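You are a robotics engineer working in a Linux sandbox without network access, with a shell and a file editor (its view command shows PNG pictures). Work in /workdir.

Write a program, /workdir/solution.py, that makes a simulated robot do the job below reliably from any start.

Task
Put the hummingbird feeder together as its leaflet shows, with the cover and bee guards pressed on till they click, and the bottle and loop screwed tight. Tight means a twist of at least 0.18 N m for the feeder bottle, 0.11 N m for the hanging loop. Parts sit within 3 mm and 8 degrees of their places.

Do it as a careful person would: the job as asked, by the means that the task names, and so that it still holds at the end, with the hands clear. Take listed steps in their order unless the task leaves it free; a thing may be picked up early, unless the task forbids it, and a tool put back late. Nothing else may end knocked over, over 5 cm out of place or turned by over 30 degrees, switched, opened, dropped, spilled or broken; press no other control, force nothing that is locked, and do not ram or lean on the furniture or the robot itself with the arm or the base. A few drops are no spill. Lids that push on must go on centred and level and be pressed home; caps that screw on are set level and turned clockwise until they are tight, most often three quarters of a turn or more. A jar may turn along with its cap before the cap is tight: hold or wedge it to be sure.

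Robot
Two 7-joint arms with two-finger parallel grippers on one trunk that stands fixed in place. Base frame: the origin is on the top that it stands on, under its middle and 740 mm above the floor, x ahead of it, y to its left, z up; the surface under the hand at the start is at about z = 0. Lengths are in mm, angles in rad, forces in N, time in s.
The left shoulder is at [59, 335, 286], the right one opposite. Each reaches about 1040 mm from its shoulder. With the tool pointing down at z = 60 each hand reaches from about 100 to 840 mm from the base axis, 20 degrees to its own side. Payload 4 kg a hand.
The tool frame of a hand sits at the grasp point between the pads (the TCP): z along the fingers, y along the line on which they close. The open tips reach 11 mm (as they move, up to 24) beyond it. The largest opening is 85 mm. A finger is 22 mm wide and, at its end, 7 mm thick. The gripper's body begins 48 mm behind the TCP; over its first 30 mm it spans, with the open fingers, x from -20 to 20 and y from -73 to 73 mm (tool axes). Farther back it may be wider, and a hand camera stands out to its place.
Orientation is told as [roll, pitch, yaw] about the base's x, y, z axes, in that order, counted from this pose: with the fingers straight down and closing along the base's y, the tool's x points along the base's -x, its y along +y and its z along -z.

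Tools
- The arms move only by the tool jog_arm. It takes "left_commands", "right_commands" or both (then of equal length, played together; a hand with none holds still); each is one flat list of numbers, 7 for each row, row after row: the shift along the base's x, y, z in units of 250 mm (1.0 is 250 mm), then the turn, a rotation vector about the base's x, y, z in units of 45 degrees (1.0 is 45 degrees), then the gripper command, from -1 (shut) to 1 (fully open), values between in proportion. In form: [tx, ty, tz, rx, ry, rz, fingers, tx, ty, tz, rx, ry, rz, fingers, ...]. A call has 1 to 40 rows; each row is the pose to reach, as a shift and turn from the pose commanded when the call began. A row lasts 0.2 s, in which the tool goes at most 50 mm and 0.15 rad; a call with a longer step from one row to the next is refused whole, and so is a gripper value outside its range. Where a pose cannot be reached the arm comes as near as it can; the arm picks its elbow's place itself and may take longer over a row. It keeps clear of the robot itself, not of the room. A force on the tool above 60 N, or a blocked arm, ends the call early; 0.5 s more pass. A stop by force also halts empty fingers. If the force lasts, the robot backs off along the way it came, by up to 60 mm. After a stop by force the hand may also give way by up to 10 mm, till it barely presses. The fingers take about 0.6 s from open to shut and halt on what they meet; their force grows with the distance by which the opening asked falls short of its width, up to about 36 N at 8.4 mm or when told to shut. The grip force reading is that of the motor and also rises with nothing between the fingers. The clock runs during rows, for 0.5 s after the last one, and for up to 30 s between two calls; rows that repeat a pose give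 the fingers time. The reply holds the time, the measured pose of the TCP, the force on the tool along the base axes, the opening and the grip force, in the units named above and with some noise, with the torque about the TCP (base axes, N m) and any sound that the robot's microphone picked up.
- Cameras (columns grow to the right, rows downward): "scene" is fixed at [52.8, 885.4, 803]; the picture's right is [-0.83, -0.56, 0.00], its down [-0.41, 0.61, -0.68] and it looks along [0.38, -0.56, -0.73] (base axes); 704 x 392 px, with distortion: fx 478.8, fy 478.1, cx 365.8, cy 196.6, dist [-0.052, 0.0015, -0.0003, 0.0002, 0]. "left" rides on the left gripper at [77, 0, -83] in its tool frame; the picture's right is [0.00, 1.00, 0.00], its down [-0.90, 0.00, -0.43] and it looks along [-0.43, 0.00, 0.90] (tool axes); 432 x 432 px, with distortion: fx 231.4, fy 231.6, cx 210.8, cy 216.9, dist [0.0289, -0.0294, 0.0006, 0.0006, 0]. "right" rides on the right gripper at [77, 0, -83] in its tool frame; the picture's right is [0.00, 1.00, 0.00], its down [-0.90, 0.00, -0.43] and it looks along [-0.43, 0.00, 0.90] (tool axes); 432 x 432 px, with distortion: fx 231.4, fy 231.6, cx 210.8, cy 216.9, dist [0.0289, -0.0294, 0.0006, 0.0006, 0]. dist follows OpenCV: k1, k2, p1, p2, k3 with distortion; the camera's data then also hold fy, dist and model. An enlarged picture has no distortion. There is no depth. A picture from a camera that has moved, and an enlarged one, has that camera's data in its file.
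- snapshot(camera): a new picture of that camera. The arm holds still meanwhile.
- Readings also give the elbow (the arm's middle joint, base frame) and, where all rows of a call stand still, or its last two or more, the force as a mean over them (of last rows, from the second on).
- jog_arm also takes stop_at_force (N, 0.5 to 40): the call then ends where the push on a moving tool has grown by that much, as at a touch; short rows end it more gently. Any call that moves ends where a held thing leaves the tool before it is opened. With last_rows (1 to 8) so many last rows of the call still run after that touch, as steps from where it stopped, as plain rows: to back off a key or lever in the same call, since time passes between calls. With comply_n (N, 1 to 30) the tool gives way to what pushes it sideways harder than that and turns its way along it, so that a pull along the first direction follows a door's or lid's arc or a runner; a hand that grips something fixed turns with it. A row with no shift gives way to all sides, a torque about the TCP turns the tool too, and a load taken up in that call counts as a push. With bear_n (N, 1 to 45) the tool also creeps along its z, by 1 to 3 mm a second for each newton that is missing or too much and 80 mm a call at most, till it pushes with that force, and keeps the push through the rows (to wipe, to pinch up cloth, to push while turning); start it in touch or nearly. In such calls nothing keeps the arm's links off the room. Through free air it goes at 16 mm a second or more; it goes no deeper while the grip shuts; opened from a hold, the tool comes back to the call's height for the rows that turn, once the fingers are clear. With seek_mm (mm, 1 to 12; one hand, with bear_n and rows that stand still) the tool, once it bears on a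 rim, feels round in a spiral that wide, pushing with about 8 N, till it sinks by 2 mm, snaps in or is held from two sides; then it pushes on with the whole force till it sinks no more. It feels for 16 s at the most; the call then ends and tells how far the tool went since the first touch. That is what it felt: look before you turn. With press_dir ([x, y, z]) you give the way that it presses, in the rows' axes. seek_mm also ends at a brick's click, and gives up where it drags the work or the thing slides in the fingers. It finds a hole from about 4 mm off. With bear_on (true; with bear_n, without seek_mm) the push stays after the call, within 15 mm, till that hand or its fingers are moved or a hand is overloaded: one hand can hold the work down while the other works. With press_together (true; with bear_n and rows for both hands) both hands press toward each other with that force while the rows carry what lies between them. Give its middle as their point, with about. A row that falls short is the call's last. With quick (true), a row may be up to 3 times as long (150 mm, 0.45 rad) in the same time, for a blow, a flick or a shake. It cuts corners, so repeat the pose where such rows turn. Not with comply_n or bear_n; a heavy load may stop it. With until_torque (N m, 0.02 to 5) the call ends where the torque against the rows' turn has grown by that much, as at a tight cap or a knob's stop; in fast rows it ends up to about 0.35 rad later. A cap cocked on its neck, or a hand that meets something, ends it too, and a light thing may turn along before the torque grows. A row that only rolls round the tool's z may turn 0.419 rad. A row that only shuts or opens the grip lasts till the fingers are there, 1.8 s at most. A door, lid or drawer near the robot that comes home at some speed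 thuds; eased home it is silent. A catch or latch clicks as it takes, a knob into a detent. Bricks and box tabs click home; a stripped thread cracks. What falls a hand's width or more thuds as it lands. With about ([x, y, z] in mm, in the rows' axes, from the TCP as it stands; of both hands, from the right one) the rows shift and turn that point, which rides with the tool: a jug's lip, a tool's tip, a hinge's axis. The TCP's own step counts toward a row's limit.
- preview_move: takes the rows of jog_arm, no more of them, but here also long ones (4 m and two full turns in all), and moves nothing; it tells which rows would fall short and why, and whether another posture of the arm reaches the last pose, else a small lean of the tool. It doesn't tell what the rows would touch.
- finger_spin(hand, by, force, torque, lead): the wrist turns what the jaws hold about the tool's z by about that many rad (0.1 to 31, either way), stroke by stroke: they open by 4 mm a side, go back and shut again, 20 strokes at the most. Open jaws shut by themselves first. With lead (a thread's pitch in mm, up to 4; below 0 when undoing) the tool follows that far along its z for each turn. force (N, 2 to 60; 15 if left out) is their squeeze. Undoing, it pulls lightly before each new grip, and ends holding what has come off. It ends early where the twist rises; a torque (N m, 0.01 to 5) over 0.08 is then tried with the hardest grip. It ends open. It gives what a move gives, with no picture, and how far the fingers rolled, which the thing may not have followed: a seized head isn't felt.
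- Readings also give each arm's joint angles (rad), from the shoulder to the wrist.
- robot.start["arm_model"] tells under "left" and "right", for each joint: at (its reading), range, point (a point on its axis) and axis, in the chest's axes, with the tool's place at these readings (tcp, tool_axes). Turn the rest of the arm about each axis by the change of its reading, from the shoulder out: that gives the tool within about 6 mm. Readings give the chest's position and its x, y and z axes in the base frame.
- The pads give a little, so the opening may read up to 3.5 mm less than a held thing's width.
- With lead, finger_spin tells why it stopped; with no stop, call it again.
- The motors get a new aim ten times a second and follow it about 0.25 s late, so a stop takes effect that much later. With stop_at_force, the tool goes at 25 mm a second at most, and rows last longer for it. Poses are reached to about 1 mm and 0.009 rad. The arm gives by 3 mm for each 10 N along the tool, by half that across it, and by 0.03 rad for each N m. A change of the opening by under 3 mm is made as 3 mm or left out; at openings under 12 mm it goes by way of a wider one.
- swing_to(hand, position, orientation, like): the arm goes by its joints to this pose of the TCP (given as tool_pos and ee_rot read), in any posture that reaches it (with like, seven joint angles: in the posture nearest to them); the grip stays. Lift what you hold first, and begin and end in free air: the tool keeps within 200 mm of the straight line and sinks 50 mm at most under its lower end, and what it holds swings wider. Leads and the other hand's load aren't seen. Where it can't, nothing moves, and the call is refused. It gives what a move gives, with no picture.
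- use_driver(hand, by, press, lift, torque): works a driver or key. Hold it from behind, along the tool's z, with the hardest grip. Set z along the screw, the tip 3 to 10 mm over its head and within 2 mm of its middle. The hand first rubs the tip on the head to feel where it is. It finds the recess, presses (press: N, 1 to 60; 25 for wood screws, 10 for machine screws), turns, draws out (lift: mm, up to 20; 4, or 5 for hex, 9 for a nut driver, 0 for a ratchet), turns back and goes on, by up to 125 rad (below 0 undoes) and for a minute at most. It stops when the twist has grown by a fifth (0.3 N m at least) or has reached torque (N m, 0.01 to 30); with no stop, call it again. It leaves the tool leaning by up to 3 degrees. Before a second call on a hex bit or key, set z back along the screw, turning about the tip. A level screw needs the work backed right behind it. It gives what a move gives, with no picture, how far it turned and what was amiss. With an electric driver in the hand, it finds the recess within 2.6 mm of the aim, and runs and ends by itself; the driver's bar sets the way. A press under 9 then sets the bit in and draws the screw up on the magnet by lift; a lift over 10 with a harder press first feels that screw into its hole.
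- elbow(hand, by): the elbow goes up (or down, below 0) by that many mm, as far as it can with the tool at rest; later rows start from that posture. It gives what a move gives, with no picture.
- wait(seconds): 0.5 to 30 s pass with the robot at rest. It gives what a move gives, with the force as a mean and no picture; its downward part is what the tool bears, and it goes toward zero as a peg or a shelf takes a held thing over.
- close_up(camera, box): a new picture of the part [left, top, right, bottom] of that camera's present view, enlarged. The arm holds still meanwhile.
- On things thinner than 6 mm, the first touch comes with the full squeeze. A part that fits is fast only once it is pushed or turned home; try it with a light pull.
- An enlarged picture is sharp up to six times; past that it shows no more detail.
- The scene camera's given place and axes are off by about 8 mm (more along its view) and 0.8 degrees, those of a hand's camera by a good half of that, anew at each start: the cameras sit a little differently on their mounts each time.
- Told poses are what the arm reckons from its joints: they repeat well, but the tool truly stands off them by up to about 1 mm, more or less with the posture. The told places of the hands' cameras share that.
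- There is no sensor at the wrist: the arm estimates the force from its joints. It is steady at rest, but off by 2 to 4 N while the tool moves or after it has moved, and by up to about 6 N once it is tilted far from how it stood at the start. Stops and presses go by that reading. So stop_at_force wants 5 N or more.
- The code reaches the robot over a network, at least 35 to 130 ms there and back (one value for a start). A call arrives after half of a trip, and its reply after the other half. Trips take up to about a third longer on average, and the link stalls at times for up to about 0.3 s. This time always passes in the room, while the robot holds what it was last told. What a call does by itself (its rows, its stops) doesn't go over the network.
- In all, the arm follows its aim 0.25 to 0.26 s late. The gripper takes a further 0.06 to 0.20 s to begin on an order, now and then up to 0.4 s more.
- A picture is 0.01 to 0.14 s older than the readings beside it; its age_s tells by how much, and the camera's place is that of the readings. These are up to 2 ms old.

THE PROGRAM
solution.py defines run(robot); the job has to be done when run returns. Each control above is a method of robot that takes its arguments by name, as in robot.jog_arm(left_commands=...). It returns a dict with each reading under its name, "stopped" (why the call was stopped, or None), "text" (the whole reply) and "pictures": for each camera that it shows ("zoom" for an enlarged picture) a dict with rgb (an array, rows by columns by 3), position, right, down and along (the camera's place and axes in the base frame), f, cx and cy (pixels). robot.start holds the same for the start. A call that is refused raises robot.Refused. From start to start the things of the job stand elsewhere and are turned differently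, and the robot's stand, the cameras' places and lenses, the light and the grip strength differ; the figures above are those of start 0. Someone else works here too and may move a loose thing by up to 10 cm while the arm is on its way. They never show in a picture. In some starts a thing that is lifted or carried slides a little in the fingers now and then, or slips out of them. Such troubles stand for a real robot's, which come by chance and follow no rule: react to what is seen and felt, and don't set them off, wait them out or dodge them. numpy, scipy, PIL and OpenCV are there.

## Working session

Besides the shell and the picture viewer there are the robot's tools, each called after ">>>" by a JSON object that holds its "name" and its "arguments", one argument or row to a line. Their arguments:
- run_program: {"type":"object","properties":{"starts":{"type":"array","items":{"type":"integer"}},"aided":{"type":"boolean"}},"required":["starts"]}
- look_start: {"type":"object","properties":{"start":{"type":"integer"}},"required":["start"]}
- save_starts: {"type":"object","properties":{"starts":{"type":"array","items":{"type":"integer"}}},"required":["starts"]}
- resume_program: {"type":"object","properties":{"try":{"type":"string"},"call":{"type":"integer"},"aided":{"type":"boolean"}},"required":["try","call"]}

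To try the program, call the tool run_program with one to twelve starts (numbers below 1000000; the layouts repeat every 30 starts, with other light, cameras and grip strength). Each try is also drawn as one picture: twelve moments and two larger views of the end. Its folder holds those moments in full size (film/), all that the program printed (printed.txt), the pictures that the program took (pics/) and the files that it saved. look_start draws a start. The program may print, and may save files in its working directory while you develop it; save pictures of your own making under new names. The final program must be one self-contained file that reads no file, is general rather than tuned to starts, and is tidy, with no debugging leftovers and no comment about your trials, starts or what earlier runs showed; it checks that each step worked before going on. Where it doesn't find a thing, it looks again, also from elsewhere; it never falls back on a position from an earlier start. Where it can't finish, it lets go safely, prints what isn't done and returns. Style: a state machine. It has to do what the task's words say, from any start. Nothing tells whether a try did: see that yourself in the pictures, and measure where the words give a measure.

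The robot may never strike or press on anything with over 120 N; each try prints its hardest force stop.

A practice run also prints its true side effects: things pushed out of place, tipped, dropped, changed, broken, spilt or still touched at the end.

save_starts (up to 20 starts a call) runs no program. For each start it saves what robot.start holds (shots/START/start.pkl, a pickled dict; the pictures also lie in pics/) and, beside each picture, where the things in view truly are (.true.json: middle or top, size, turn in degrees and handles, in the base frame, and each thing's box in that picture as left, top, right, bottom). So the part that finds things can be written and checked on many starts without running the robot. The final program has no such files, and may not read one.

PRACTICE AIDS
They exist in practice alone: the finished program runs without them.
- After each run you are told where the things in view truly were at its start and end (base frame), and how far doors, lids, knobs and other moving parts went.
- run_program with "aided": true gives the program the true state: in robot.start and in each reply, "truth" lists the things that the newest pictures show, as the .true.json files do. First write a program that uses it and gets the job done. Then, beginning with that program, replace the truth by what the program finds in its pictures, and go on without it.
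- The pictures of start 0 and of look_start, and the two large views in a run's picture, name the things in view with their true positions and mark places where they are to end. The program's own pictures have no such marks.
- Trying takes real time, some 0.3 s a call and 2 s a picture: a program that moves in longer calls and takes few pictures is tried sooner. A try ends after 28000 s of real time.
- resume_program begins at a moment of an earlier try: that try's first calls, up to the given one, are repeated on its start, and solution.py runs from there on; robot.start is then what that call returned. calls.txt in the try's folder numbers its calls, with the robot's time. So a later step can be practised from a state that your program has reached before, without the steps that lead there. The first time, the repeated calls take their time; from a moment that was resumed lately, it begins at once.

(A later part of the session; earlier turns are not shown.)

>>> {"name": "run_program", "arguments": {
  "starts": [2,6,7,5,8,9,10,11,12,13,14,15],
  "aided": true
}}

```text
start 2: the program ran to its end; ended at 948 s after 626 calls; force stops 0; side effects: none; picture: runs/038_start2/film.png
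truly, at the start (base frame, mm): feeder basin middle [284.0, 186.0, 12.0], turned -97.0 degrees; perch ring middle [194.0, -33.0, 12.0], turned -90.0 degrees; feeder flower middle [358.0, 337.0, 5.0], turned 18.0 degrees; feeder flower middle [476.0, -23.0, 5.0], turned 132.0 degrees; feeder flower middle [184.0, 225.0, 5.0], turned 88.0 degrees; feeder flower middle [442.0, -116.0, 5.0], turned 60.0 degrees; ant moat middle [394.0, 202.0, 11.0], turned 162.0 degrees; feeder cover middle [215.0, 354.0, 17.0], turned -153.0 degrees; bee guard middle [338.0, -107.0, 7.0], turned -94.0 degrees; bee guard middle [464.0, 321.0, 7.0], turned 158.0 degrees; bee guard middle [538.0, -24.0, 7.0], turned 177.0 degrees; bee guard middle [445.0, -222.0, 7.0], turned 35.0 degrees; feeder bottle middle [398.0, 416.0, 28.0], turned 3.0 degrees; hanging loop middle [383.0, 39.0, 10.0], turned -147.0 degrees; feeder leaflet middle [634.0, 260.0, 133.0], turned -90.0 degrees; salad oil bottle middle [770.0, -170.0, 259.0], turned 170.0 degrees
truly, at the end (base frame, mm): feeder basin middle [395.0, 161.0, 12.0], turned -58.0 degrees; perch ring middle [395.0, 160.0, 26.0], turned 20.0 degrees; feeder flower middle [380.0, 200.0, 33.0], turned 71.0 degrees; feeder flower middle [410.0, 123.0, 33.0], turned -176.0 degrees; feeder flower middle [433.0, 177.0, 33.0], turned 150.0 degrees; feeder flower middle [356.0, 146.0, 33.0], turned 126.0 degrees; ant moat middle [395.0, 161.0, 160.0], turned -31.0 degrees; feeder cover middle [395.0, 161.0, 34.0], turned -158.0 degrees; bee guard middle [380.0, 199.0, 42.0], turned 64.0 degrees; bee guard middle [357.0, 146.0, 42.0], turned 165.0 degrees; bee guard middle [433.0, 176.0, 42.0], turned -130.0 degrees; bee guard middle [410.0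, 123.0, 42.0], turned 132.0 degrees; feeder bottle middle [395.0, 161.0, 110.0], turned -62.0 degrees; hanging loop middle [395.0, 161.0, 192.0], turned -78.0 degrees; feeder leaflet middle [634.0, 260.0, 133.0], turned -90.0 degrees; topping cup middle [360.0, -595.0, 17.0], turned -90.0 degrees
[441 615s] the bottle is tight at 0.37 N m
[496 709s] fetch: the fingers did not get a good hold of the hanging loop
[614 929s] the hanging loop is tight at 0.27 N m
[626 948s] the feeder is put together

start 6: the program ran to its end; ended at 1145 s after 735 calls; force stops 0; side effects: none; picture: runs/038_start6/film.png
truly, at the start (base frame, mm): feeder basin middle [319.0, 373.0, 12.0], turned -75.0 degrees; perch ring middle [205.0, 182.0, 12.0], turned 172.0 degrees; feeder flower middle [213.0, 349.0, 5.0], turned 130.0 degrees; feeder flower middle [433.0, 85.0, 5.0], turned -34.0 degrees; feeder flower middle [470.0, 182.0, 5.0], turned -127.0 degrees; feeder flower middle [634.0, 196.0, 5.0], turned 179.0 degrees; ant moat middle [440.0, 265.0, 11.0], turned -123.0 degrees; feeder cover middle [143.0, 476.0, 17.0], turned 98.0 degrees; bee guard middle [315.0, 548.0, 7.0], turned -19.0 degrees; bee guard middle [442.0, 330.0, 7.0], turned -10.0 degrees; bee guard middle [385.0, 61.0, 7.0], turned 52.0 degrees; bee guard middle [417.0, 137.0, 7.0], turned 17.0 degrees; feeder bottle middle [425.0, 582.0, 28.0], turned -79.0 degrees; hanging loop middle [455.0, 448.0, 10.0], turned 102.0 degrees; feeder leaflet middle [631.0, 456.0, 133.0], turned -91.0 degrees; sealing ring middle [385.0, -20.0, 5.0], turned -90.0 degrees
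truly, at the end (base frame, mm): feeder basin middle [553.0, 101.0, 12.0], turned 134.0 degrees; perch ring middle [553.0, 100.0, 26.0], turned 86.0 degrees; feeder flower middle [552.0, 59.0, 33.0], turned -1.0 degrees; feeder flower middle [554.0, 142.0, 33.0], turned -127.0 degrees; feeder flower middle [511.0, 103.0, 33.0], turned 111.0 degrees; feeder flower middle [594.0, 100.0, 33.0], turned 132.0 degrees; ant moat middle [553.0, 101.0, 160.0], turned -36.0 degrees; feeder cover middle [553.0, 101.0, 34.0], turned -93.0 degrees; bee guard middle [512.0, 103.0, 42.0], turned 173.0 degrees; bee guard middle [594.0, 99.0, 42.0], turned -54.0 degrees; bee guard middle [551.0, 60.0, 42.0], turned -43.0 degrees; bee guard middle [555.0, 142.0, 42.0], turned -90.0 degrees; feeder bottle middle [553.0, 101.0, 110.0], turned -11.0 degrees; hanging loop middle [553.0, 101.0, 192.0], turned 176.0 degrees; lid middle [770.0, 30.0, 354.0], turned 170.0 degrees; salad oil bottle middle [770.0, 30.0, 259.0], turned 170.0 degrees
truly, parts that move: spinner crank turns from 0 (shut) to 360 (open) degrees: 0 at the start, 0 to 0 on the way, 0 at the end
[415 585s] tighten: the fingers did not get a good hold of the bee guard
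[446 631s] the bottle is tight at 0.33 N m
[459 650s] fetch: the ant moat is not where it was
[544 794s] fetch: the hanging loop has slipped out of the fingers
[610 913s] fetch: the fingers did not get a good hold of the hanging loop
[724 1129s] the hanging loop is tight at 0.25 N m
[735 1145s] the feeder is put together

start 7: the program ran to its end; ended at 1115 s after 722 calls; force stops 0; side effects: none; picture: runs/038_start7/film.png
truly, at the start (base frame, mm): feeder basin middle [335.0, 245.0, 12.0], turned -59.0 degrees; perch ring middle [208.0, 26.0, 12.0], turned -31.0 degrees; feeder flower middle [483.0, 110.0, 5.0], turned 58.0 degrees; feeder flower middle [369.0, 410.0, 5.0], turned -95.0 degrees; feeder flower middle [527.0, -73.0, 5.0], turned -176.0 degrees; feeder flower middle [474.0, 42.0, 5.0], turned -36.0 degrees; ant moat middle [466.0, 374.0, 11.0], turned 75.0 degrees; feeder cover middle [193.0, 453.0, 17.0], turned 49.0 degrees; bee guard middle [185.0, 169.0, 7.0], turned -94.0 degrees; bee guard middle [498.0, 443.0, 7.0], turned 20.0 degrees; bee guard middle [539.0, 103.0, 7.0], turned -147.0 degrees; bee guard middle [539.0, 6.0, 7.0], turned -71.0 degrees; feeder bottle middle [398.0, 518.0, 28.0], turned -41.0 degrees; hanging loop middle [487.0, 266.0, 10.0], turned 105.0 degrees; feeder leaflet middle [634.0, 360.0, 133.0], turned -90.0 degrees; sealing ring middle [385.0, -120.0, 5.0], turned -90.0 degrees
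truly, at the end (base frame, mm): feeder basin middle [392.0, 141.0, 12.0], turned -109.0 degrees; perch ring middle [393.0, 140.0, 26.0], turned -69.0 degrees; feeder flower middle [376.0, 179.0, 33.0], turned 24.0 degrees; feeder flower middle [430.0, 156.0, 33.0], turned -87.0 degrees; feeder flower middle [353.0, 124.0, 33.0], turned 163.0 degrees; feeder flower middle [408.0, 102.0, 33.0], turned -73.0 degrees; ant moat middle [392.0, 141.0, 160.0], turned 141.0 degrees; feeder cover middle [392.0, 141.0, 34.0], turned -67.0 degrees; bee guard middle [408.0, 103.0, 42.0], turned -111.0 degrees; bee guard middle [430.0, 157.0, 42.0], turned -123.0 degrees; bee guard middle [354.0, 125.0, 42.0], turned 146.0 degrees; bee guard middle [376.0, 178.0, 42.0], turned -107.0 degrees; feeder bottle middle [392.0, 141.0, 110.0], turned 61.0 degrees; hanging loop middle [392.0, 141.0, 192.0], turned 8.0 degrees; feeder leaflet middle [634.0, 360.0, 133.0], turned -90.0 degrees; sealing ring middle [385.0, -120.0, 5.0], turned -90.0 degrees
[422 582s] the bottle is tight at 0.40 N m
[477 667s] fetch: the fingers did not get a good hold of the hanging loop
[483 676s] fetch: the hanging loop is not where it was
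[533 761s] fetch: the fingers did not get a good hold of the hanging loop
[536 763s] fetch: the hanging loop is not where it was
[711 1100s] the hanging loop is tight at 0.27 N m
[722 1115s] the feeder is put together

start 5: the program ran to its end; ended at 1034 s after 667 calls; force stops 0; side effects: none; picture: runs/038_start5/film.png
truly, at the start (base frame, mm): feeder basin middle [295.0, 261.0, 12.0], turned -78.0 degrees; perch ring middle [247.0, 73.0, 12.0], turned -97.0 degrees; feeder flower middle [459.0, -31.0, 5.0], turned 158.0 degrees; feeder flower middle [259.0, 381.0, 5.0], turned 153.0 degrees; feeder flower middle [536.0, 74.0, 5.0], turned 146.0 degrees; feeder flower middle [459.0, 234.0, 5.0], turned 133.0 degrees; ant moat middle [411.0, 344.0, 11.0], turned -114.0 degrees; feeder cover middle [158.0, 469.0, 17.0], turned 3.0 degrees; bee guard middle [389.0, 438.0, 7.0], turned 140.0 degrees; bee guard middle [148.0, 310.0, 7.0], turned -53.0 degrees; bee guard middle [466.0, 19.0, 7.0], turned -82.0 degrees; bee guard middle [226.0, -38.0, 7.0], turned -174.0 degrees; feeder bottle middle [477.0, 476.0, 28.0], turned 100.0 degrees; hanging loop middle [488.0, 138.0, 10.0], turned 119.0 degrees; sealing ring middle [385.0, -120.0, 5.0], turned -90.0 degrees; feeder leaflet middle [635.0, 348.0, 133.0], turned -91.0 degrees
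truly, at the end (base frame, mm): feeder basin middle [388.0, 171.0, 12.0], turned -80.0 degrees; perch ring middle [388.0, 171.0, 26.0], turned -68.0 degrees; feeder flower middle [404.0, 134.0, 33.0], turned -178.0 degrees; feeder flower middle [425.0, 189.0, 33.0], turned 164.0 degrees; feeder flower middle [371.0, 208.0, 33.0], turned -115.0 degrees; feeder flower middle [350.0, 155.0, 33.0], turned 114.0 degrees; ant moat middle [387.0, 171.0, 160.0], turned -49.0 degrees; feeder cover middle [388.0, 171.0, 34.0], turned -66.0 degrees; bee guard middle [371.0, 209.0, 42.0], turned -166.0 degrees; bee guard middle [405.0, 134.0, 42.0], turned -102.0 degrees; bee guard middle [425.0, 188.0, 42.0], turned -56.0 degrees; bee guard middle [350.0, 155.0, 42.0], turned -121.0 degrees; feeder bottle middle [388.0, 171.0, 110.0], turned 105.0 degrees; hanging loop middle [388.0, 171.0, 192.0], turned -178.0 degrees; feeder leaflet middle [635.0, 348.0, 133.0], turned -91.0 degrees; sealing ring middle [385.0, -120.0, 5.0], turned -90.0 degrees
[426 591s] the bottle is tight at 0.33 N m
[482 690s] fetch: the fingers did not get a good hold of the hanging loop
[501 729s] fetch: the fingers did not get a good hold of the hanging loop
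[504 731s] fetch: the hanging loop is not where it was
[656 1017s] the hanging loop is tight at 0.26 N m
[667 1034s] the feeder is put together

start 8: the program ran to its end; ended at 1634 s after 998 calls; force stops 0; side effects: none; picture: runs/038_start8/film.png
truly, at the start (base frame, mm): feeder basin middle [252.0, 299.0, 12.0], turned -90.0 degrees; perch ring middle [164.0, 127.0, 12.0], turned -180.0 degrees; feeder flower middle [362.0, 41.0, 5.0], turned 81.0 degrees; feeder flower middle [188.0, 438.0, 5.0], turned 157.0 degrees; feeder flower middle [288.0, 135.0, 5.0], turned 42.0 degrees; feeder flower middle [496.0, 140.0, 5.0], turned 101.0 degrees; ant moat middle [375.0, 428.0, 11.0], turned -104.0 degrees; feeder cover middle [60.0, 451.0, 17.0], turned -88.0 degrees; bee guard middle [148.0, 356.0, 7.0], turned -96.0 degrees; bee guard middle [377.0, 122.0, 7.0], turned 167.0 degrees; bee guard middle [345.0, 86.0, 7.0], turned -70.0 degrees; bee guard middle [282.0, 14.0, 7.0], turned 73.0 degrees; feeder bottle middle [394.0, 309.0, 28.0], turned -136.0 degrees; hanging loop middle [433.0, -13.0, 10.0], turned -98.0 degrees; sealing ring middle [335.0, -70.0, 5.0], turned -90.0 degrees; medium fountain tier middle [360.0, -170.0, 14.0], turned -90.0 degrees
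truly, at the end (base frame, mm): feeder basin middle [532.0, 63.0, 12.0], turned 160.0 degrees; perch ring middle [531.0, 63.0, 26.0], turned 88.0 degrees; feeder flower middle [491.0, 64.0, 33.0], turned 2.0 degrees; feeder flower middle [573.0, 61.0, 33.0], turned -49.0 degrees; feeder flower middle [530.0, 22.0, 33.0], turned 160.0 degrees; feeder flower middle [532.0, 105.0, 33.0], turned 95.0 degrees; ant moat middle [532.0, 63.0, 160.0], turned -158.0 degrees; feeder cover middle [532.0, 63.0, 34.0], turned 89.0 degrees; bee guard middle [531.0, 22.0, 42.0], turned -36.0 degrees; bee guard middle [491.0, 64.0, 42.0], turned 88.0 degrees; bee guard middle [533.0, 104.0, 42.0], turned -56.0 degrees; bee guard middle [573.0, 62.0, 42.0], turned -79.0 degrees; feeder bottle middle [532.0, 63.0, 110.0], turned -152.0 degrees; hanging loop middle [475.0, 200.0, 10.0], turned -3.0 degrees; lid middle [720.0, -20.0, 354.0], turned 170.0 degrees; feeder leaflet middle [584.0, 410.0, 133.0], turned -90.0 degrees
truly, parts that move: spinner crank turns from 0 (shut) to 360 (open) degrees: 0 at the start, 0 to 0 on the way, 0 at the end
[128 205s] mount: the left hand finds no clear pose within reach
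[264 415s] mount: the left hand finds no clear pose within reach
[424 633s] mount: the left hand finds no clear pose within reach
[439 651s] mount: the left hand finds no clear pose within reach
[492 736s] mount: the left hand finds no clear pose within reach
[507 754s] mount: the left hand finds no clear pose within reach
[641 997s] the bottle is tight at 0.38 N m
[697 1108s] mount: the hanging loop has slipped out of the fingers
[740 1172s] fetch: the left hand finds no clear pose within reach
[743 1179s] fetch: the left hand finds no clear pose within reach
[784 1253s] fetch: the hanging loop is not where it was
[824 1321s] fetch: the left hand finds no clear pose within reach
[827 1328s] fetch: the left hand finds no clear pose within reach
[868 1402s] fetch: the left hand finds no clear pose within reach
[871 1409s] fetch: the left hand finds no clear pose within reach
[909 1456s] fetch: the left hand finds no clear pose within reach
[909 1456s] fetch: the left hand finds no clear pose within reach
[949 1540s] fetch: the left hand finds no clear pose within reach
[952 1547s] fetch: the left hand finds no clear pose within reach
[994 1619s] fetch: the left hand finds no clear pose within reach
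[997 1626s] fetch: the left hand finds no clear pose within reach
[998 1634s] not done: hanging loop

start 9: the program ran to its end; ended at 871 s after 567 calls; force stops 0; side effects: none; picture: runs/038_start9/film.png
truly, at the start (base frame, mm): feeder basin middle [236.0, 313.0, 12.0], turned -117.0 degrees; perch ring middle [182.0, 116.0, 12.0], turned -137.0 degrees; feeder flower middle [471.0, 58.0, 5.0], turned 162.0 degrees; feeder flower middle [443.0, 2.0, 5.0], turned 106.0 degrees; feeder flower middle [382.0, 251.0, 5.0], turned 96.0 degrees; feeder flower middle [342.0, 158.0, 5.0], turned -61.0 degrees; ant moat middle [418.0, 440.0, 11.0], turned -114.0 degrees; feeder cover middle [131.0, 507.0, 17.0], turned 79.0 degrees; bee guard middle [399.0, 97.0, 7.0], turned 120.0 degrees; bee guard middle [350.0, 403.0, 7.0], turned 121.0 degrees; bee guard middle [371.0, -10.0, 7.0], turned -134.0 degrees; bee guard middle [336.0, 88.0, 7.0], turned -58.0 degrees; feeder bottle middle [304.0, 507.0, 28.0], turned 153.0 degrees; hanging loop middle [328.0, 592.0, 10.0], turned 94.0 degrees; sealing ring middle [335.0, -70.0, 5.0], turned -90.0 degrees; feeder leaflet middle [584.0, 410.0, 133.0], turned -90.0 degrees
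truly, at the end (base frame, mm): feeder basin middle [361.0, 177.0, 12.0], turned 177.0 degrees; perch ring middle [361.0, 177.0, 26.0], turned -158.0 degrees; feeder flower middle [324.0, 161.0, 33.0], turned 37.0 degrees; feeder flower middle [399.0, 195.0, 33.0], turned 56.0 degrees; feeder flower middle [345.0, 215.0, 33.0], turned 15.0 degrees; feeder flower middle [378.0, 139.0, 33.0], turned -128.0 degrees; ant moat middle [361.0, 178.0, 160.0], turned -79.0 degrees; feeder cover middle [361.0, 177.0, 34.0], turned -66.0 degrees; bee guard middle [378.0, 140.0, 42.0], turned 115.0 degrees; bee guard middle [399.0, 194.0, 42.0], turned 102.0 degrees; bee guard middle [345.0, 215.0, 42.0], turned -169.0 degrees; bee guard middle [324.0, 161.0, 42.0], turned -109.0 degrees; feeder bottle middle [361.0, 177.0, 110.0], turned -135.0 degrees; hanging loop middle [361.0, 177.0, 192.0], turned 167.0 degrees; feeder leaflet middle [584.0, 410.0, 133.0], turned -90.0 degrees; sealing ring middle [335.0, -70.0, 5.0], turned -90.0 degrees
truly, parts that move: spinner crank turns from 0 (shut) to 360 (open) degrees: 0 at the start, 0 to 0 on the way, 0 at the end
[415 595s] the bottle is tight at 0.41 N m
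[556 853s] the hanging loop is tight at 0.28 N m
[567 871s] the feeder is put together

start 10: the program ran to its end; ended at 919 s after 594 calls; force stops 0; side effects: none; picture: runs/038_start10/film.png
truly, at the start (base frame, mm): feeder basin middle [153.0, 158.0, 12.0], turned 39.0 degrees; perch ring middle [206.0, -44.0, 12.0], turned -26.0 degrees; feeder flower middle [476.0, -36.0, 5.0], turned -21.0 degrees; feeder flower middle [496.0, -136.0, 5.0], turned -152.0 degrees; feeder flower middle [298.0, 96.0, 5.0], turned 179.0 degrees; feeder flower middle [347.0, -150.0, 5.0], turned -104.0 degrees; ant moat middle [416.0, 386.0, 11.0], turned -92.0 degrees; feeder cover middle [274.0, 334.0, 17.0], turned 67.0 degrees; bee guard middle [397.0, 307.0, 7.0], turned 168.0 degrees; bee guard middle [366.0, 110.0, 7.0], turned -36.0 degrees; bee guard middle [476.0, 245.0, 7.0], turned -24.0 degrees; bee guard middle [569.0, -121.0, 7.0], turned 2.0 degrees; feeder bottle middle [338.0, 171.0, 28.0], turned 4.0 degrees; hanging loop middle [377.0, 1.0, 10.0], turned 90.0 degrees; feeder leaflet middle [622.0, 216.0, 133.0], turned -89.0 degrees; sealing ring middle [385.0, -220.0, 5.0], turned -90.0 degrees
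truly, at the end (base frame, mm): feeder basin middle [404.0, 410.0, 12.0], turned -24.0 degrees; perch ring middle [404.0, 410.0, 26.0], turned -67.0 degrees; feeder flower middle [367.0, 391.0, 33.0], turned -101.0 degrees; feeder flower middle [387.0, 447.0, 33.0], turned 39.0 degrees; feeder flower middle [441.0, 428.0, 33.0], turned 100.0 degrees; feeder flower middle [423.0, 372.0, 33.0], turned -4.0 degrees; ant moat middle [405.0, 410.0, 160.0], turned -175.0 degrees; feeder cover middle [404.0, 410.0, 34.0], turned -64.0 degrees; bee guard middle [387.0, 447.0, 42.0], turned 14.0 degrees; bee guard middle [367.0, 392.0, 42.0], turned -143.0 degrees; bee guard middle [441.0, 427.0, 42.0], turned -133.0 degrees; bee guard middle [422.0, 373.0, 42.0], turned -5.0 degrees; feeder bottle middle [404.0, 410.0, 110.0], turned -178.0 degrees; hanging loop middle [404.0, 410.0, 192.0], turned -144.0 degrees; feeder leaflet middle [622.0, 216.0, 133.0], turned -89.0 degrees; topping cup middle [360.0, -595.0, 17.0], turned -90.0 degrees
[355 485s] fetch: the left hand finds no clear pose within reach
[426 619s] the bottle is tight at 0.33 N m
[583 901s] the hanging loop is tight at 0.27 N m
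[594 919s] the feeder is put together

start 11: the program ran to its end; ended at 1088 s after 711 calls; force stops 0; side effects: none; picture: runs/038_start11/film.png
truly, at the start (base frame, mm): feeder basin middle [217.0, 331.0, 12.0], turned -97.0 degrees; perch ring middle [230.0, 130.0, 12.0], turned -90.0 degrees; feeder flower middle [436.0, 94.0, 5.0], turned 152.0 degrees; feeder flower middle [518.0, 114.0, 5.0], turned 148.0 degrees; feeder flower middle [361.0, 86.0, 5.0], turned 38.0 degrees; feeder flower middle [369.0, 305.0, 5.0], turned 18.0 degrees; ant moat middle [372.0, 166.0, 11.0], turned -110.0 degrees; feeder cover middle [124.0, 487.0, 17.0], turned 78.0 degrees; bee guard middle [359.0, 9.0, 7.0], turned -177.0 degrees; bee guard middle [451.0, 264.0, 7.0], turned 142.0 degrees; bee guard middle [120.0, 238.0, 7.0], turned -52.0 degrees; bee guard middle [275.0, 243.0, 7.0], turned 104.0 degrees; feeder bottle middle [380.0, 486.0, 28.0], turned -142.0 degrees; hanging loop middle [295.0, 437.0, 10.0], turned 103.0 degrees; sealing ring middle [335.0, -70.0, 5.0], turned -90.0 degrees; medium fountain tier middle [360.0, -170.0, 14.0], turned -90.0 degrees
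truly, at the end (base frame, mm): feeder basin middle [525.0, -17.0, 12.0], turned -101.0 degrees; perch ring middle [525.0, -17.0, 26.0], turned -97.0 degrees; feeder flower middle [521.0, -58.0, 33.0], turned 134.0 degrees; feeder flower middle [528.0, 25.0, 33.0], turned 130.0 degrees; feeder flower middle [484.0, -14.0, 33.0], turned -27.0 degrees; feeder flower middle [567.0, -20.0, 33.0], turned 12.0 degrees; ant moat middle [525.0, -16.0, 160.0], turned -120.0 degrees; feeder cover middle [525.0, -17.0, 34.0], turned -5.0 degrees; bee guard middle [566.0, -20.0, 42.0], turned -145.0 degrees; bee guard middle [484.0, -13.0, 42.0], turned 147.0 degrees; bee guard middle [522.0, -58.0, 42.0], turned -79.0 degrees; bee guard middle [528.0, 24.0, 42.0], turned 164.0 degrees; feeder bottle middle [525.0, -17.0, 110.0], turned -75.0 degrees; hanging loop middle [525.0, -17.0, 192.0], turned 74.0 degrees; salad oil bottle middle [720.0, -20.0, 259.0], turned 170.0 degrees; spinner crank middle [714.0, -200.0, 288.0], turned to 0.0 degrees (shut 0.0, open 360.0)
truly, parts that move: spinner crank turns from 0 (shut) to 360 (open) degrees: 0 at the start, 0 to 0 on the way, 0 at the end
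[156 237s] mount: the cover does not go into its place
[158 243s] recover: the cover has slipped out of the fingers
[552 798s] the bottle is tight at 0.34 N m
[699 1070s] the hanging loop is tight at 0.28 N m
[711 1088s] the feeder is put together

start 12: the program ran to its end; ended at 876 s after 591 calls; force stops 0; side effects: none; picture: runs/038_start12/film.png
truly, at the start (base frame, mm): feeder basin middle [310.0, 202.0, 12.0], turned -87.0 degrees; perch ring middle [160.0, 36.0, 12.0], turned -165.0 degrees; feeder flower middle [406.0, 123.0, 5.0], turned -4.0 degrees; feeder flower middle [376.0, 385.0, 5.0], turned -97.0 degrees; feeder flower middle [513.0, -93.0, 5.0], turned -163.0 degrees; feeder flower middle [130.0, 218.0, 5.0], turned 126.0 degrees; ant moat middle [314.0, 533.0, 11.0], turned -58.0 degrees; feeder cover middle [261.0, 399.0, 17.0], turned 12.0 degrees; bee guard middle [465.0, 273.0, 7.0], turned 95.0 degrees; bee guard middle [473.0, 211.0, 7.0], turned 113.0 degrees; bee guard middle [347.0, 293.0, 7.0], turned -122.0 degrees; bee guard middle [505.0, 157.0, 7.0], turned 144.0 degrees; feeder bottle middle [440.0, 519.0, 28.0], turned -133.0 degrees; hanging loop middle [169.0, 283.0, 10.0], turned 90.0 degrees; sealing ring middle [385.0, -120.0, 5.0], turned -90.0 degrees; feeder leaflet middle [634.0, 360.0, 133.0], turned -90.0 degrees
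truly, at the end (base frame, mm): feeder basin middle [469.0, 15.0, 12.0], turned -53.0 degrees; perch ring middle [470.0, 15.0, 26.0], turned -91.0 degrees; feeder flower middle [471.0, -26.0, 33.0], turned -19.0 degrees; feeder flower middle [510.0, 16.0, 33.0], turned 176.0 degrees; feeder flower middle [468.0, 56.0, 33.0], turned -132.0 degrees; feeder flower middle [428.0, 14.0, 33.0], turned -177.0 degrees; ant moat middle [469.0, 15.0, 160.0], turned 74.0 degrees; feeder cover middle [469.0, 15.0, 34.0], turned 1.0 degrees; bee guard middle [428.0, 15.0, 42.0], turned -158.0 degrees; bee guard middle [470.0, -26.0, 42.0], turned 145.0 degrees; bee guard middle [510.0, 16.0, 42.0], turned -106.0 degrees; bee guard middle [469.0, 56.0, 42.0], turned -131.0 degrees; feeder bottle middle [469.0, 15.0, 110.0], turned 127.0 degrees; hanging loop middle [469.0, 15.0, 192.0], turned 85.0 degrees; sealing ring middle [385.0, -120.0, 5.0], turned -90.0 degrees; lettuce leaf middle [820.0, 35.0, 172.0], turned 5.0 degrees
[416 580s] the bottle is tight at 0.35 N m
[579 858s] the hanging loop is tight at 0.28 N m
[591 876s] the feeder is put together

start 13: the program ran to its end; ended at 1435 s after 907 calls; force stops 0; side effects: none; picture: runs/038_start13/film.png
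truly, at the start (base frame, mm): feeder basin middle [312.0, 392.0, 12.0], turned -71.0 degrees; perch ring middle [148.0, 172.0, 12.0], turned -79.0 degrees; feeder flower middle [441.0, 449.0, 5.0], turned -30.0 degrees; feeder flower middle [374.0, 221.0, 5.0], turned -120.0 degrees; feeder flower middle [606.0, 200.0, 5.0], turned -66.0 degrees; feeder flower middle [417.0, 117.0, 5.0], turned -125.0 degrees; ant moat middle [195.0, 312.0, 11.0], turned -81.0 degrees; feeder cover middle [125.0, 512.0, 17.0], turned 30.0 degrees; bee guard middle [478.0, 383.0, 7.0], turned 38.0 degrees; bee guard middle [512.0, 426.0, 7.0], turned 5.0 degrees; bee guard middle [293.0, 7.0, 7.0], turned -76.0 degrees; bee guard middle [424.0, 192.0, 7.0], turned -129.0 degrees; feeder bottle middle [396.0, 527.0, 28.0], turned 171.0 degrees; hanging loop middle [488.0, 616.0, 10.0], turned 118.0 degrees; feeder leaflet middle [634.0, 460.0, 133.0], turned -90.0 degrees; sealing ring middle [385.0, -20.0, 5.0], turned -90.0 degrees
truly, at the end (base frame, mm): feeder basin middle [430.0, 329.0, 12.0], turned -11.0 degrees; perch ring middle [430.0, 329.0, 26.0], turned 27.0 degrees; feeder flower middle [450.0, 292.0, 33.0], turned -14.0 degrees; feeder flower middle [394.0, 309.0, 33.0], turned -3.0 degrees; feeder flower middle [466.0, 349.0, 33.0], turned 68.0 degrees; feeder flower middle [411.0, 365.0, 33.0], turned -22.0 degrees; ant moat middle [429.0, 328.0, 160.0], turned 109.0 degrees; feeder cover middle [430.0, 329.0, 34.0], turned 28.0 degrees; bee guard middle [410.0, 365.0, 42.0], turned 131.0 degrees; bee guard middle [394.0, 309.0, 42.0], turned 34.0 degrees; bee guard middle [466.0, 348.0, 42.0], turned 58.0 degrees; bee guard middle [449.0, 293.0, 42.0],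 turned -23.0 degrees; feeder bottle middle [430.0, 329.0, 110.0], turned -71.0 degrees; hanging loop middle [430.0, 329.0, 192.0], turned 125.0 degrees; feeder leaflet middle [634.0, 460.0, 133.0], turned -90.0 degrees
truly, parts that move: spinner crank turns from 0 (shut) to 360 (open) degrees: 0 at the start, 0 to 0 on the way, 0 at the end
[362 509s] fetch: it found no way there; nothing moved
[364 510s] fetch: it found no way there; nothing moved
[366 511s] fetch: it found no way there; nothing moved
[426 638s] the bottle is tight at 0.36 N m
[478 718s] fetch: the hanging loop is not where it was
[634 1018s] tighten: the right hand cannot get at the feeder
[672 1075s] tighten: the right hand cannot get at the feeder
[710 1134s] tighten: the right hand cannot get at the feeder
[743 1181s] tighten: the right hand cannot get at the feeder
[772 1224s] tighten: the right hand cannot get at the feeder
[810 1281s] tighten: the right hand cannot get at the feeder
[848 1342s] tighten: the right hand cannot get at the feeder
[896 1416s] the hanging loop is tight at 0.25 N m
[907 1435s] the feeder is put together

start 14: the program ran to its end; ended at 1215 s after 845 calls; force stops 0; side effects: none; picture: runs/038_start14/film.png
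truly, at the start (base frame, mm): feeder basin middle [196.0, 122.0, 12.0], turned -5.0 degrees; perch ring middle [187.0, -154.0, 12.0], turned -129.0 degrees; feeder flower middle [610.0, -197.0, 5.0], turned 109.0 degrees; feeder flower middle [462.0, 47.0, 5.0], turned 177.0 degrees; feeder flower middle [514.0, -279.0, 5.0], turned 113.0 degrees; feeder flower middle [329.0, -116.0, 5.0], turned 46.0 degrees; ant moat middle [322.0, 343.0, 11.0], turned 115.0 degrees; feeder cover middle [342.0, 206.0, 17.0], turned 171.0 degrees; bee guard middle [339.0, 48.0, 7.0], turned 81.0 degrees; bee guard middle [375.0, -81.0, 7.0], turned 88.0 degrees; bee guard middle [554.0, -146.0, 7.0], turned 110.0 degrees; bee guard middle [294.0, 59.0, 7.0], turned 126.0 degrees; feeder bottle middle [472.0, 231.0, 28.0], turned -136.0 degrees; hanging loop middle [447.0, -29.0, 10.0], turned -15.0 degrees; feeder leaflet middle [634.0, 160.0, 133.0], turned -90.0 degrees; sealing ring middle [385.0, -320.0, 5.0], turned -90.0 degrees
truly, at the end (base frame, mm): feeder basin middle [405.0, 67.0, 12.0], turned -136.0 degrees; perch ring middle [405.0, 67.0, 26.0], turned 90.0 degrees; feeder flower middle [405.0, 109.0, 33.0], turned 59.0 degrees; feeder flower middle [365.0, 66.0, 33.0], turned 21.0 degrees; feeder flower middle [406.0, 26.0, 33.0], turned 63.0 degrees; feeder flower middle [446.0, 67.0, 33.0], turned -87.0 degrees; ant moat middle [406.0, 67.0, 160.0], turned 70.0 degrees; feeder cover middle [405.0, 67.0, 34.0], turned 1.0 degrees; bee guard middle [405.0, 108.0, 42.0], turned -39.0 degrees; bee guard middle [364.0, 66.0, 42.0], turned 37.0 degrees; bee guard middle [446.0, 67.0, 42.0], turned -25.0 degrees; bee guard middle [406.0, 26.0, 42.0], turned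 21.0 degrees; feeder bottle middle [405.0, 67.0, 110.0], turned -66.0 degrees; hanging loop middle [447.0, -29.0, 10.0], turned -15.0 degrees; fountain base middle [298.0, -570.0, 44.0], turned -90.0 degrees; topping cup middle [360.0, -695.0, 17.0], turned -90.0 degrees
[236 315s] fetch: the fingers did not get a good hold of the flower
[273 360s] fetch: the flower is not where it was
[510 714s] the bottle is tight at 0.34 N m
[540 756s] fetch: the left hand finds no clear pose within reach
[540 756s] fetch: the left hand finds no clear pose within reach
[578 794s] fetch: the left hand finds no clear pose within reach
[578 794s] fetch: the left hand finds no clear pose within reach
[616 853s] fetch: the left hand finds no clear pose within reach
[616 853s] fetch: the left hand finds no clear pose within reach
[654 910s] fetch: the left hand finds no clear pose within reach
[654 910s] fetch: the left hand finds no clear pose within reach
[692 969s] fetch: the left hand finds no clear pose within reach
[692 969s] fetch: the left hand finds no clear pose within reach
[730 1024s] fetch: the left hand finds no clear pose within reach
[730 1024s] fetch: the left hand finds no clear pose within reach
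[768 1079s] fetch: the left hand finds no clear pose within reach
[768 1079s] fetch: the left hand finds no clear pose within reach
[805 1136s] fetch: the left hand finds no clear pose within reach
[805 1136s] fetch: the left hand finds no clear pose within reach
[844 1192s] fetch: the left hand finds no clear pose within reach
[844 1192s] fetch: the left hand finds no clear pose within reach
[845 1215s] not done: hanging loop

start 15: the program ran to its end; ended at 971 s after 641 calls; force stops 0; side effects: none; picture: runs/038_start15/film.png
truly, at the start (base frame, mm): feeder basin middle [228.0, 277.0, 12.0], turned 88.0 degrees; perch ring middle [220.0, 124.0, 12.0], turned -89.0 degrees; feeder flower middle [380.0, 113.0, 5.0], turned -38.0 degrees; feeder flower middle [359.0, 15.0, 5.0], turned 151.0 degrees; feeder flower middle [370.0, 192.0, 5.0], turned -25.0 degrees; feeder flower middle [446.0, 214.0, 5.0], turned 146.0 degrees; ant moat middle [333.0, 301.0, 11.0], turned -100.0 degrees; feeder cover middle [228.0, 428.0, 17.0], turned 111.0 degrees; bee guard middle [437.0, 119.0, 7.0], turned -67.0 degrees; bee guard middle [456.0, 80.0, 7.0], turned -96.0 degrees; bee guard middle [329.0, 369.0, 7.0], turned -160.0 degrees; bee guard middle [294.0, 7.0, 7.0], turned -161.0 degrees; feeder bottle middle [344.0, 590.0, 28.0], turned -58.0 degrees; hanging loop middle [369.0, 432.0, 10.0], turned 103.0 degrees; sealing ring middle [335.0, -70.0, 5.0], turned -90.0 degrees; medium fountain tier middle [360.0, -170.0, 14.0], turned -90.0 degrees
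truly, at the end (base frame, mm): feeder basin middle [529.0, -16.0, 12.0], turned 93.0 degrees; perch ring middle [530.0, -16.0, 26.0], turned -23.0 degrees; feeder flower middle [568.0, -31.0, 33.0], turned 33.0 degrees; feeder flower middle [490.0, -1.0, 33.0], turned -123.0 degrees; feeder flower middle [545.0, 23.0, 33.0], turned 17.0 degrees; feeder flower middle [513.0, -54.0, 33.0], turned -160.0 degrees; ant moat middle [529.0, -15.0, 160.0], turned -140.0 degrees; feeder cover middle [529.0, -16.0, 34.0], turned 68.0 degrees; bee guard middle [491.0, 0.0, 42.0], turned -13.0 degrees; bee guard middle [567.0, -31.0, 42.0], turned -59.0 degrees; bee guard middle [544.0, 22.0, 42.0], turned 41.0 degrees; bee guard middle [514.0, -54.0, 42.0], turned 13.0 degrees; feeder bottle middle [529.0, -16.0, 110.0], turned -31.0 degrees; hanging loop middle [529.0, -16.0, 192.0], turned -105.0 degrees; lid middle [720.0, -20.0, 354.0], turned 170.0 degrees; salad oil bottle middle [720.0, -20.0, 259.0], turned 170.0 degrees
[424 602s] the bottle is tight at 0.39 N m
[572 872s] tighten: the right hand cannot get at the feeder
[630 956s] the hanging loop is tight at 0.27 N m
[641 971s] the feeder is put together
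```

```bash
cd /workdir; for s in 2 5 7 9 12; do echo "--- $s"; sed -n '/== FETCH hanging loop/,$p' runs/038_start$s/log.txt | grep -v "fit #\|map \|preview" | head -16 | cut -c1-150 | grep -v "elb"; done
```

```text
--- 2
== FETCH hanging loop real 1150
  #472 t660 l jog 20  [380.0, 42.5, 89.0] F [0.0, 0.8, 0.0] g 44.8 J [ 1.   0.6  0.4  1.9 -0.3  0.7  0.6]
   reached left [380.1  41.4  25.8] twist -3.45 lean -0 cost 4.0
   located hanging loop [383.4  38.3  10. ] yaw 123 up 0.0 T [383.0, 39.0, 10.0] d=[-0.4  0.7  0. ] yaw -147.0 tilt 90 z [0.0, 20.0]
  #475 t666 l jog 2  [380.8, 41.9, 89.2] F [0.2, 1.4, -0.8] g 44.8 J [ 1.   0.6  0.4  1.9 -0.3  0.7  0.6]
   reached left [381.3  41.6  25.8] twist -3.41 lean -0 cost 4.0
  #476 t667 l jog 2  [380.8, 41.9, 67.9] F [0.1, 0.3, 0.3] g 44.8 J [ 1.   0.6  0.4  1.9 -0.4  0.7  0.6]
  #477 t671 l jog 15 st8 [380.7, 41.6, 25.9] F [0.6, 0.2, -0.3] g 44.8 J [ 1.   0.7  0.4  1.9 -0.4  0.6  0.7]
  #478 t672 l jog 3  [380.5, 41.7, 25.8] F [0.6, 0.4, 0.1] g 27.6 J [ 1.   0.7  0.4  1.9 -0.4  0.6  0.7]
  #480 t678 l jog 15  [320.8, 12.6, 75.2] F [-1.4, 1.0, -0.3] g 27.6 J [ 1.4  0.7  0.8  2.  -0.7  0.8 -0.7]
   reached left [320.7  12.   28.9] twist -1.73 lean -0 cost 0.3
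  #482 t681 l jog 2  [320.4, 12.3, 47.8] F [0.1, 0.0, -0.3] g 27.6 J [ 1.2  0.7  0.4  2.  -0.5  0.6 -1. ]
  #483 t684 l jog 13 st6 [320.1, 12.5, 24.8] F [0.2, 1.1, -0.2] g 27.6 J [ 1.2  0.7  0.4  2.  -0.5  0.5 -0.9] STOP13
     foot [342.   24.6   9. ]
  #484 t685 l jog 2  [320.2, 12.4, 25.0] F [0.2, 1.1, -0.3] g 27.6 J [ 1.2  0.7  0.4  2.  -0.5  0.5 -0.9]
--- 5
== FETCH hanging loop real 1079
  #458 t642 l jog 37  [497.5, 143.1, 89.7] F [2.7, 0.8, -1.2] g 43.7 J [ 0.2  0.7 -0.2  1.6  0.   0.9  2.4]
   reached left [490.8 140.1  27. ] twist -5.45 lean 7 cost 4.1
   located hanging loop [488.7 138.   10. ] yaw 29 up 0.0 T [488.0, 138.0, 10.0] d=[-0.7  0.   0. ] yaw 119.0 tilt 90 z [0.0, 20.0]
  #461 t643 l jog 2  [500.1, 144.4, 89.8] F [2.7, 0.2, -1.3] g 43.7 J [ 0.2  0.7 -0.1  1.6 -0.   0.9  2.3]
   reached left [493.3 140.5  27. ] twist -5.37 lean 7 cost 4.1
  #462 t644 l jog 2  [497.5, 142.7, 68.5] F [1.0, 0.1, -1.1] g 43.7 J [ 0.3  0.7 -0.1  1.6 -0.   0.9  2.3]
  #463 t648 l jog 14 st8 [492.4, 140.9, 26.0] F [1.4, -0.3, 0.1] g 43.7 J [ 0.3  0.8 -0.1  1.7  0.   0.8  2.3]
  #464 t649 l jog 3  [492.0, 140.3, 26.9] F [1.8, 0.0, -0.5] g 27.7 J [ 0.3  0.8 -0.1  1.7 -0.   0.8  2.3]
  #466 t659 l jog 29  [351.8, 12.2, 77.1] F [-0.4, 0.4, -3.2] g 27.7 J [ 1.5  0.7  0.9  1.9 -0.6  0.8 -0.8]
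   reached left [352.1  11.7  30. ] twist -1.79 lean 8 cost 0.5
  #468 t662 l jog 2  [351.7, 11.9, 48.4] F [1.0, 0.8, -1.5] g 27.7 J [ 1.1  0.7  0.3  1.9 -0.1  0.6 -1.3]
  #469 t665 l jog 13 st6 [351.0, 11.1, 26.5] F [0.5, 0.6, -1.6] g 27.7 J [ 1.1  0.7  0.3  1.9 -0.1  0.5 -1.3] STOP13
     foot [373.8  24.    9.7]
  #470 t666 l jog 2  [351.1, 11.1, 26.6] F [0.6, 0.6, -1.7] g 27.7 J [ 1.1  0.7  0.3  1.9 -0.1  0.5 -1.3]
--- 7
== FETCH hanging loop real 1118
  #453 t625 l jog 10  [482.5, 266.3, 90.6] F [-0.2, -0.3, 0.8] g 44.1 J [ 0.6  0.6  0.6  2.  -0.5  0.6  0.1]
   reached left [490.4 267.8  27. ] twist -2.79 lean 7 cost 4.1
   located hanging loop [485.7 265.6  10. ] yaw 15 up 0.0 T [487.0, 266.0, 10.0] d=[1.3 0.4 0. ] yaw 105.0 tilt 90 z [0.0, 20.0]
  #456 t626 l jog 2  [486.7, 266.5, 90.5] F [-0.7, -0.8, 0.1] g 44.1 J [ 0.6  0.6  0.7  2.  -0.5  0.6  0.1]
   reached left [493.9 267.9  27. ] twist -2.74 lean 7 cost 4.1
  #457 t627 l jog 2  [489.4, 267.2, 68.3] F [1.3, -1.4, 1.1] g 44.1 J [ 0.6  0.6  0.6  2.  -0.6  0.5  0.1]
  #458 t630 l jog 14 st8 [494.2, 268.2, 27.4] F [-0.4, -1.3, 0.4] g 43.7 J [ 0.5  0.7  0.5  2.  -0.7  0.4  0.2]
  #459 t632 l jog 3  [494.2, 268.1, 27.4] F [-0.5, -1.4, 0.7] g 27.7 J [ 0.5  0.7  0.5  2.  -0.7  0.4  0.2]
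  #461 t639 l jog 14  [356.4, 326.0, 76.8] F [2.0, -0.3, 1.4] g 27.7 J [ 0.9  0.6  1.1  2.3 -0.8  0.6 -0.8]
   reached left [356.  326.2  30.4] twist -1.56 lean 8 cost 0.6
  #463 t642 l jog 2  [355.8, 326.6, 49.2] F [0.5, -0.7, 0.7] g 27.7 J [ 0.4  0.5  0.4  2.3 -0.2  0.3 -1.5]
  #464 t646 l jog 13 st6 [357.3, 326.7, 26.9] F [-1.0, -0.5, 2.1] g 27.7 J [ 0.4  0.6  0.3  2.3 -0.2  0.3 -1.5] STOP13
     foot [356.6 297.2   9.4]
  #465 t647 l jog 2  [357.2, 326.5, 28.1] F [0.2, -0.1, 1.6] g 27.7 J [ 0.4  0.6  0.3  2.3 -0.2  0.3 -1.5]
--- 9
== FETCH hanging loop real 1096
  #448 t648 l jog 19  [374.8, 603.2, 77.8] F [-2.3, -1.0, 1.5] g 43.5 J [-0.6  1.  -0.1  1.3  0.3  1.5  0.2]
   reached left [337.4 594.8  27.5] twist -3.69 lean -37 cost 0.3
   located hanging loop [327.5 592.2  10. ] yaw 4 up 0.0 T [328.0, 592.0, 10.0] d=[ 0.5 -0.2  0. ] yaw 94.0 tilt 90 z [0.0, 20.0]
  #451 t650 l jog 5  [370.7, 594.5, 83.4] F [0.1, -0.9, 0.4] g 43.5 J [-0.6  0.8 -0.2  1.5  0.3  1.3  0.2]
   reached left [338.8 593.1  28.1] twist -3.82 lean -30 cost 0.6
  #452 t651 l jog 2  [359.1, 594.4, 64.3] F [-0.9, -1.0, -0.5] g 43.5 J [-0.6  0.9 -0.1  1.5  0.3  1.3  0.2]
  #453 t654 l jog 14 st8 [337.7, 593.6, 27.6] F [-1.3, 0.0, 0.3] g 43.5 J [-0.6  0.9 -0.1  1.6  0.4  1.1  0.2]
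  #454 t656 l jog 3  [338.0, 593.7, 27.9] F [-1.5, 0.0, 0.7] g 27.5 J [-0.6  0.9 -0.1  1.6  0.4  1.1  0.2]
  #456 t661 l jog 18  [378.0, 606.0, 81.9] F [0.5, -2.9, 1.3] g 27.5 J [-1.8  1.4 -1.1  1.5  0.2  1.2  1.9]
   reached left [378.9 605.6  35.1] twist -4.90 lean 60 cost 0.2
  #458 t665 l jog 2  [378.4, 605.7, 53.2] F [-0.7, -1.3, 0.5] g 27.5 J [-1.3  1.1 -0.2  1.5 -0.6  1.4  2.6]
  #459 t668 l jog 13 st6 [378.3, 605.7, 32.4] F [-0.5, -1.7, 0.5] g 27.5 J [-1.3  1.2 -0.2  1.5 -0.6  1.3  2.6] STOP13
     foot [387.9 590.1   0.5]
  #460 t670 l jog 2  [378.3, 605.7, 32.4] F [-0.4, -1.8, -0.2] g 27.5 J [-1.3  1.2 -0.2  1.5 -0.6  1.3  2.6]
--- 12
== FETCH hanging loop real 1079
  #463 t651 l jog 15  [226.9, 283.9, 71.5] F [0.8, -3.2, 1.8] g 44.1 J [-0.   0.8 -0.2  2.1  0.   1.1 -0.2]
   reached left [181.9 284.   26.6] twist -2.78 lean -45 cost 0.0
   located hanging loop [168.7 284.1  10. ] yaw -0 up 0.0 T [169.0, 283.0, 10.0] d=[ 0.3 -1.1  0. ] yaw 90.0 tilt 90 z [0.0, 20.0]
  #466 t657 l jog 6  [230.6, 283.5, 71.9] F [2.0, -2.3, 0.0] g 44.1 J [-0.   0.8 -0.2  2.   0.   1.1 -0.2]
   reached left [184.7 284.   26.6] twist -2.80 lean -45 cost 0.0
  #467 t658 l jog 2  [214.2, 282.8, 56.7] F [-0.3, -1.7, -0.3] g 44.1 J [-0.   0.8 -0.2  2.1  0.   1.  -0.2]
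  #468 t662 l jog 15 st8 [185.3, 283.2, 26.3] F [0.2, -1.3, -0.6] g 44.1 J [ 0.   0.9 -0.2  2.2  0.   0.9 -0.2]
  #469 t663 l jog 3  [185.3, 283.3, 26.3] F [0.1, -1.3, -0.4] g 28.1 J [ 0.   0.9 -0.2  2.2  0.   0.9 -0.2]
  #471 t671 l jog 20  [452.9, 268.7, 87.2] F [0.4, -1.2, 1.7] g 28.1 J [ 1.2  1.   0.9  1.8 -0.   1.  -2. ]
   reached left [452.1 269.6  40.3] twist -1.42 lean 45 cost 0.8
  #473 t674 l jog 2  [452.2, 269.9, 59.1] F [0.4, -1.1, 1.3] g 28.1 J [ 0.7  0.9  0.2  1.7  0.6  1.1 -2.6]
  #474 t677 l jog 13 st6 [452.1, 269.0, 38.2] F [0.2, -0.7, 0.2] g 28.1 J [ 0.7  0.9  0.2  1.7  0.6  1.  -2.6] STOP13
     foot [451.8 286.    1. ]
  #475 t678 l jog 2  [452.2, 269.1, 38.2] F [0.3, -0.7, 0.0] g 28.1 J [ 0.7  0.9  0.2  1.7  0.6  1.  -2.6]
```

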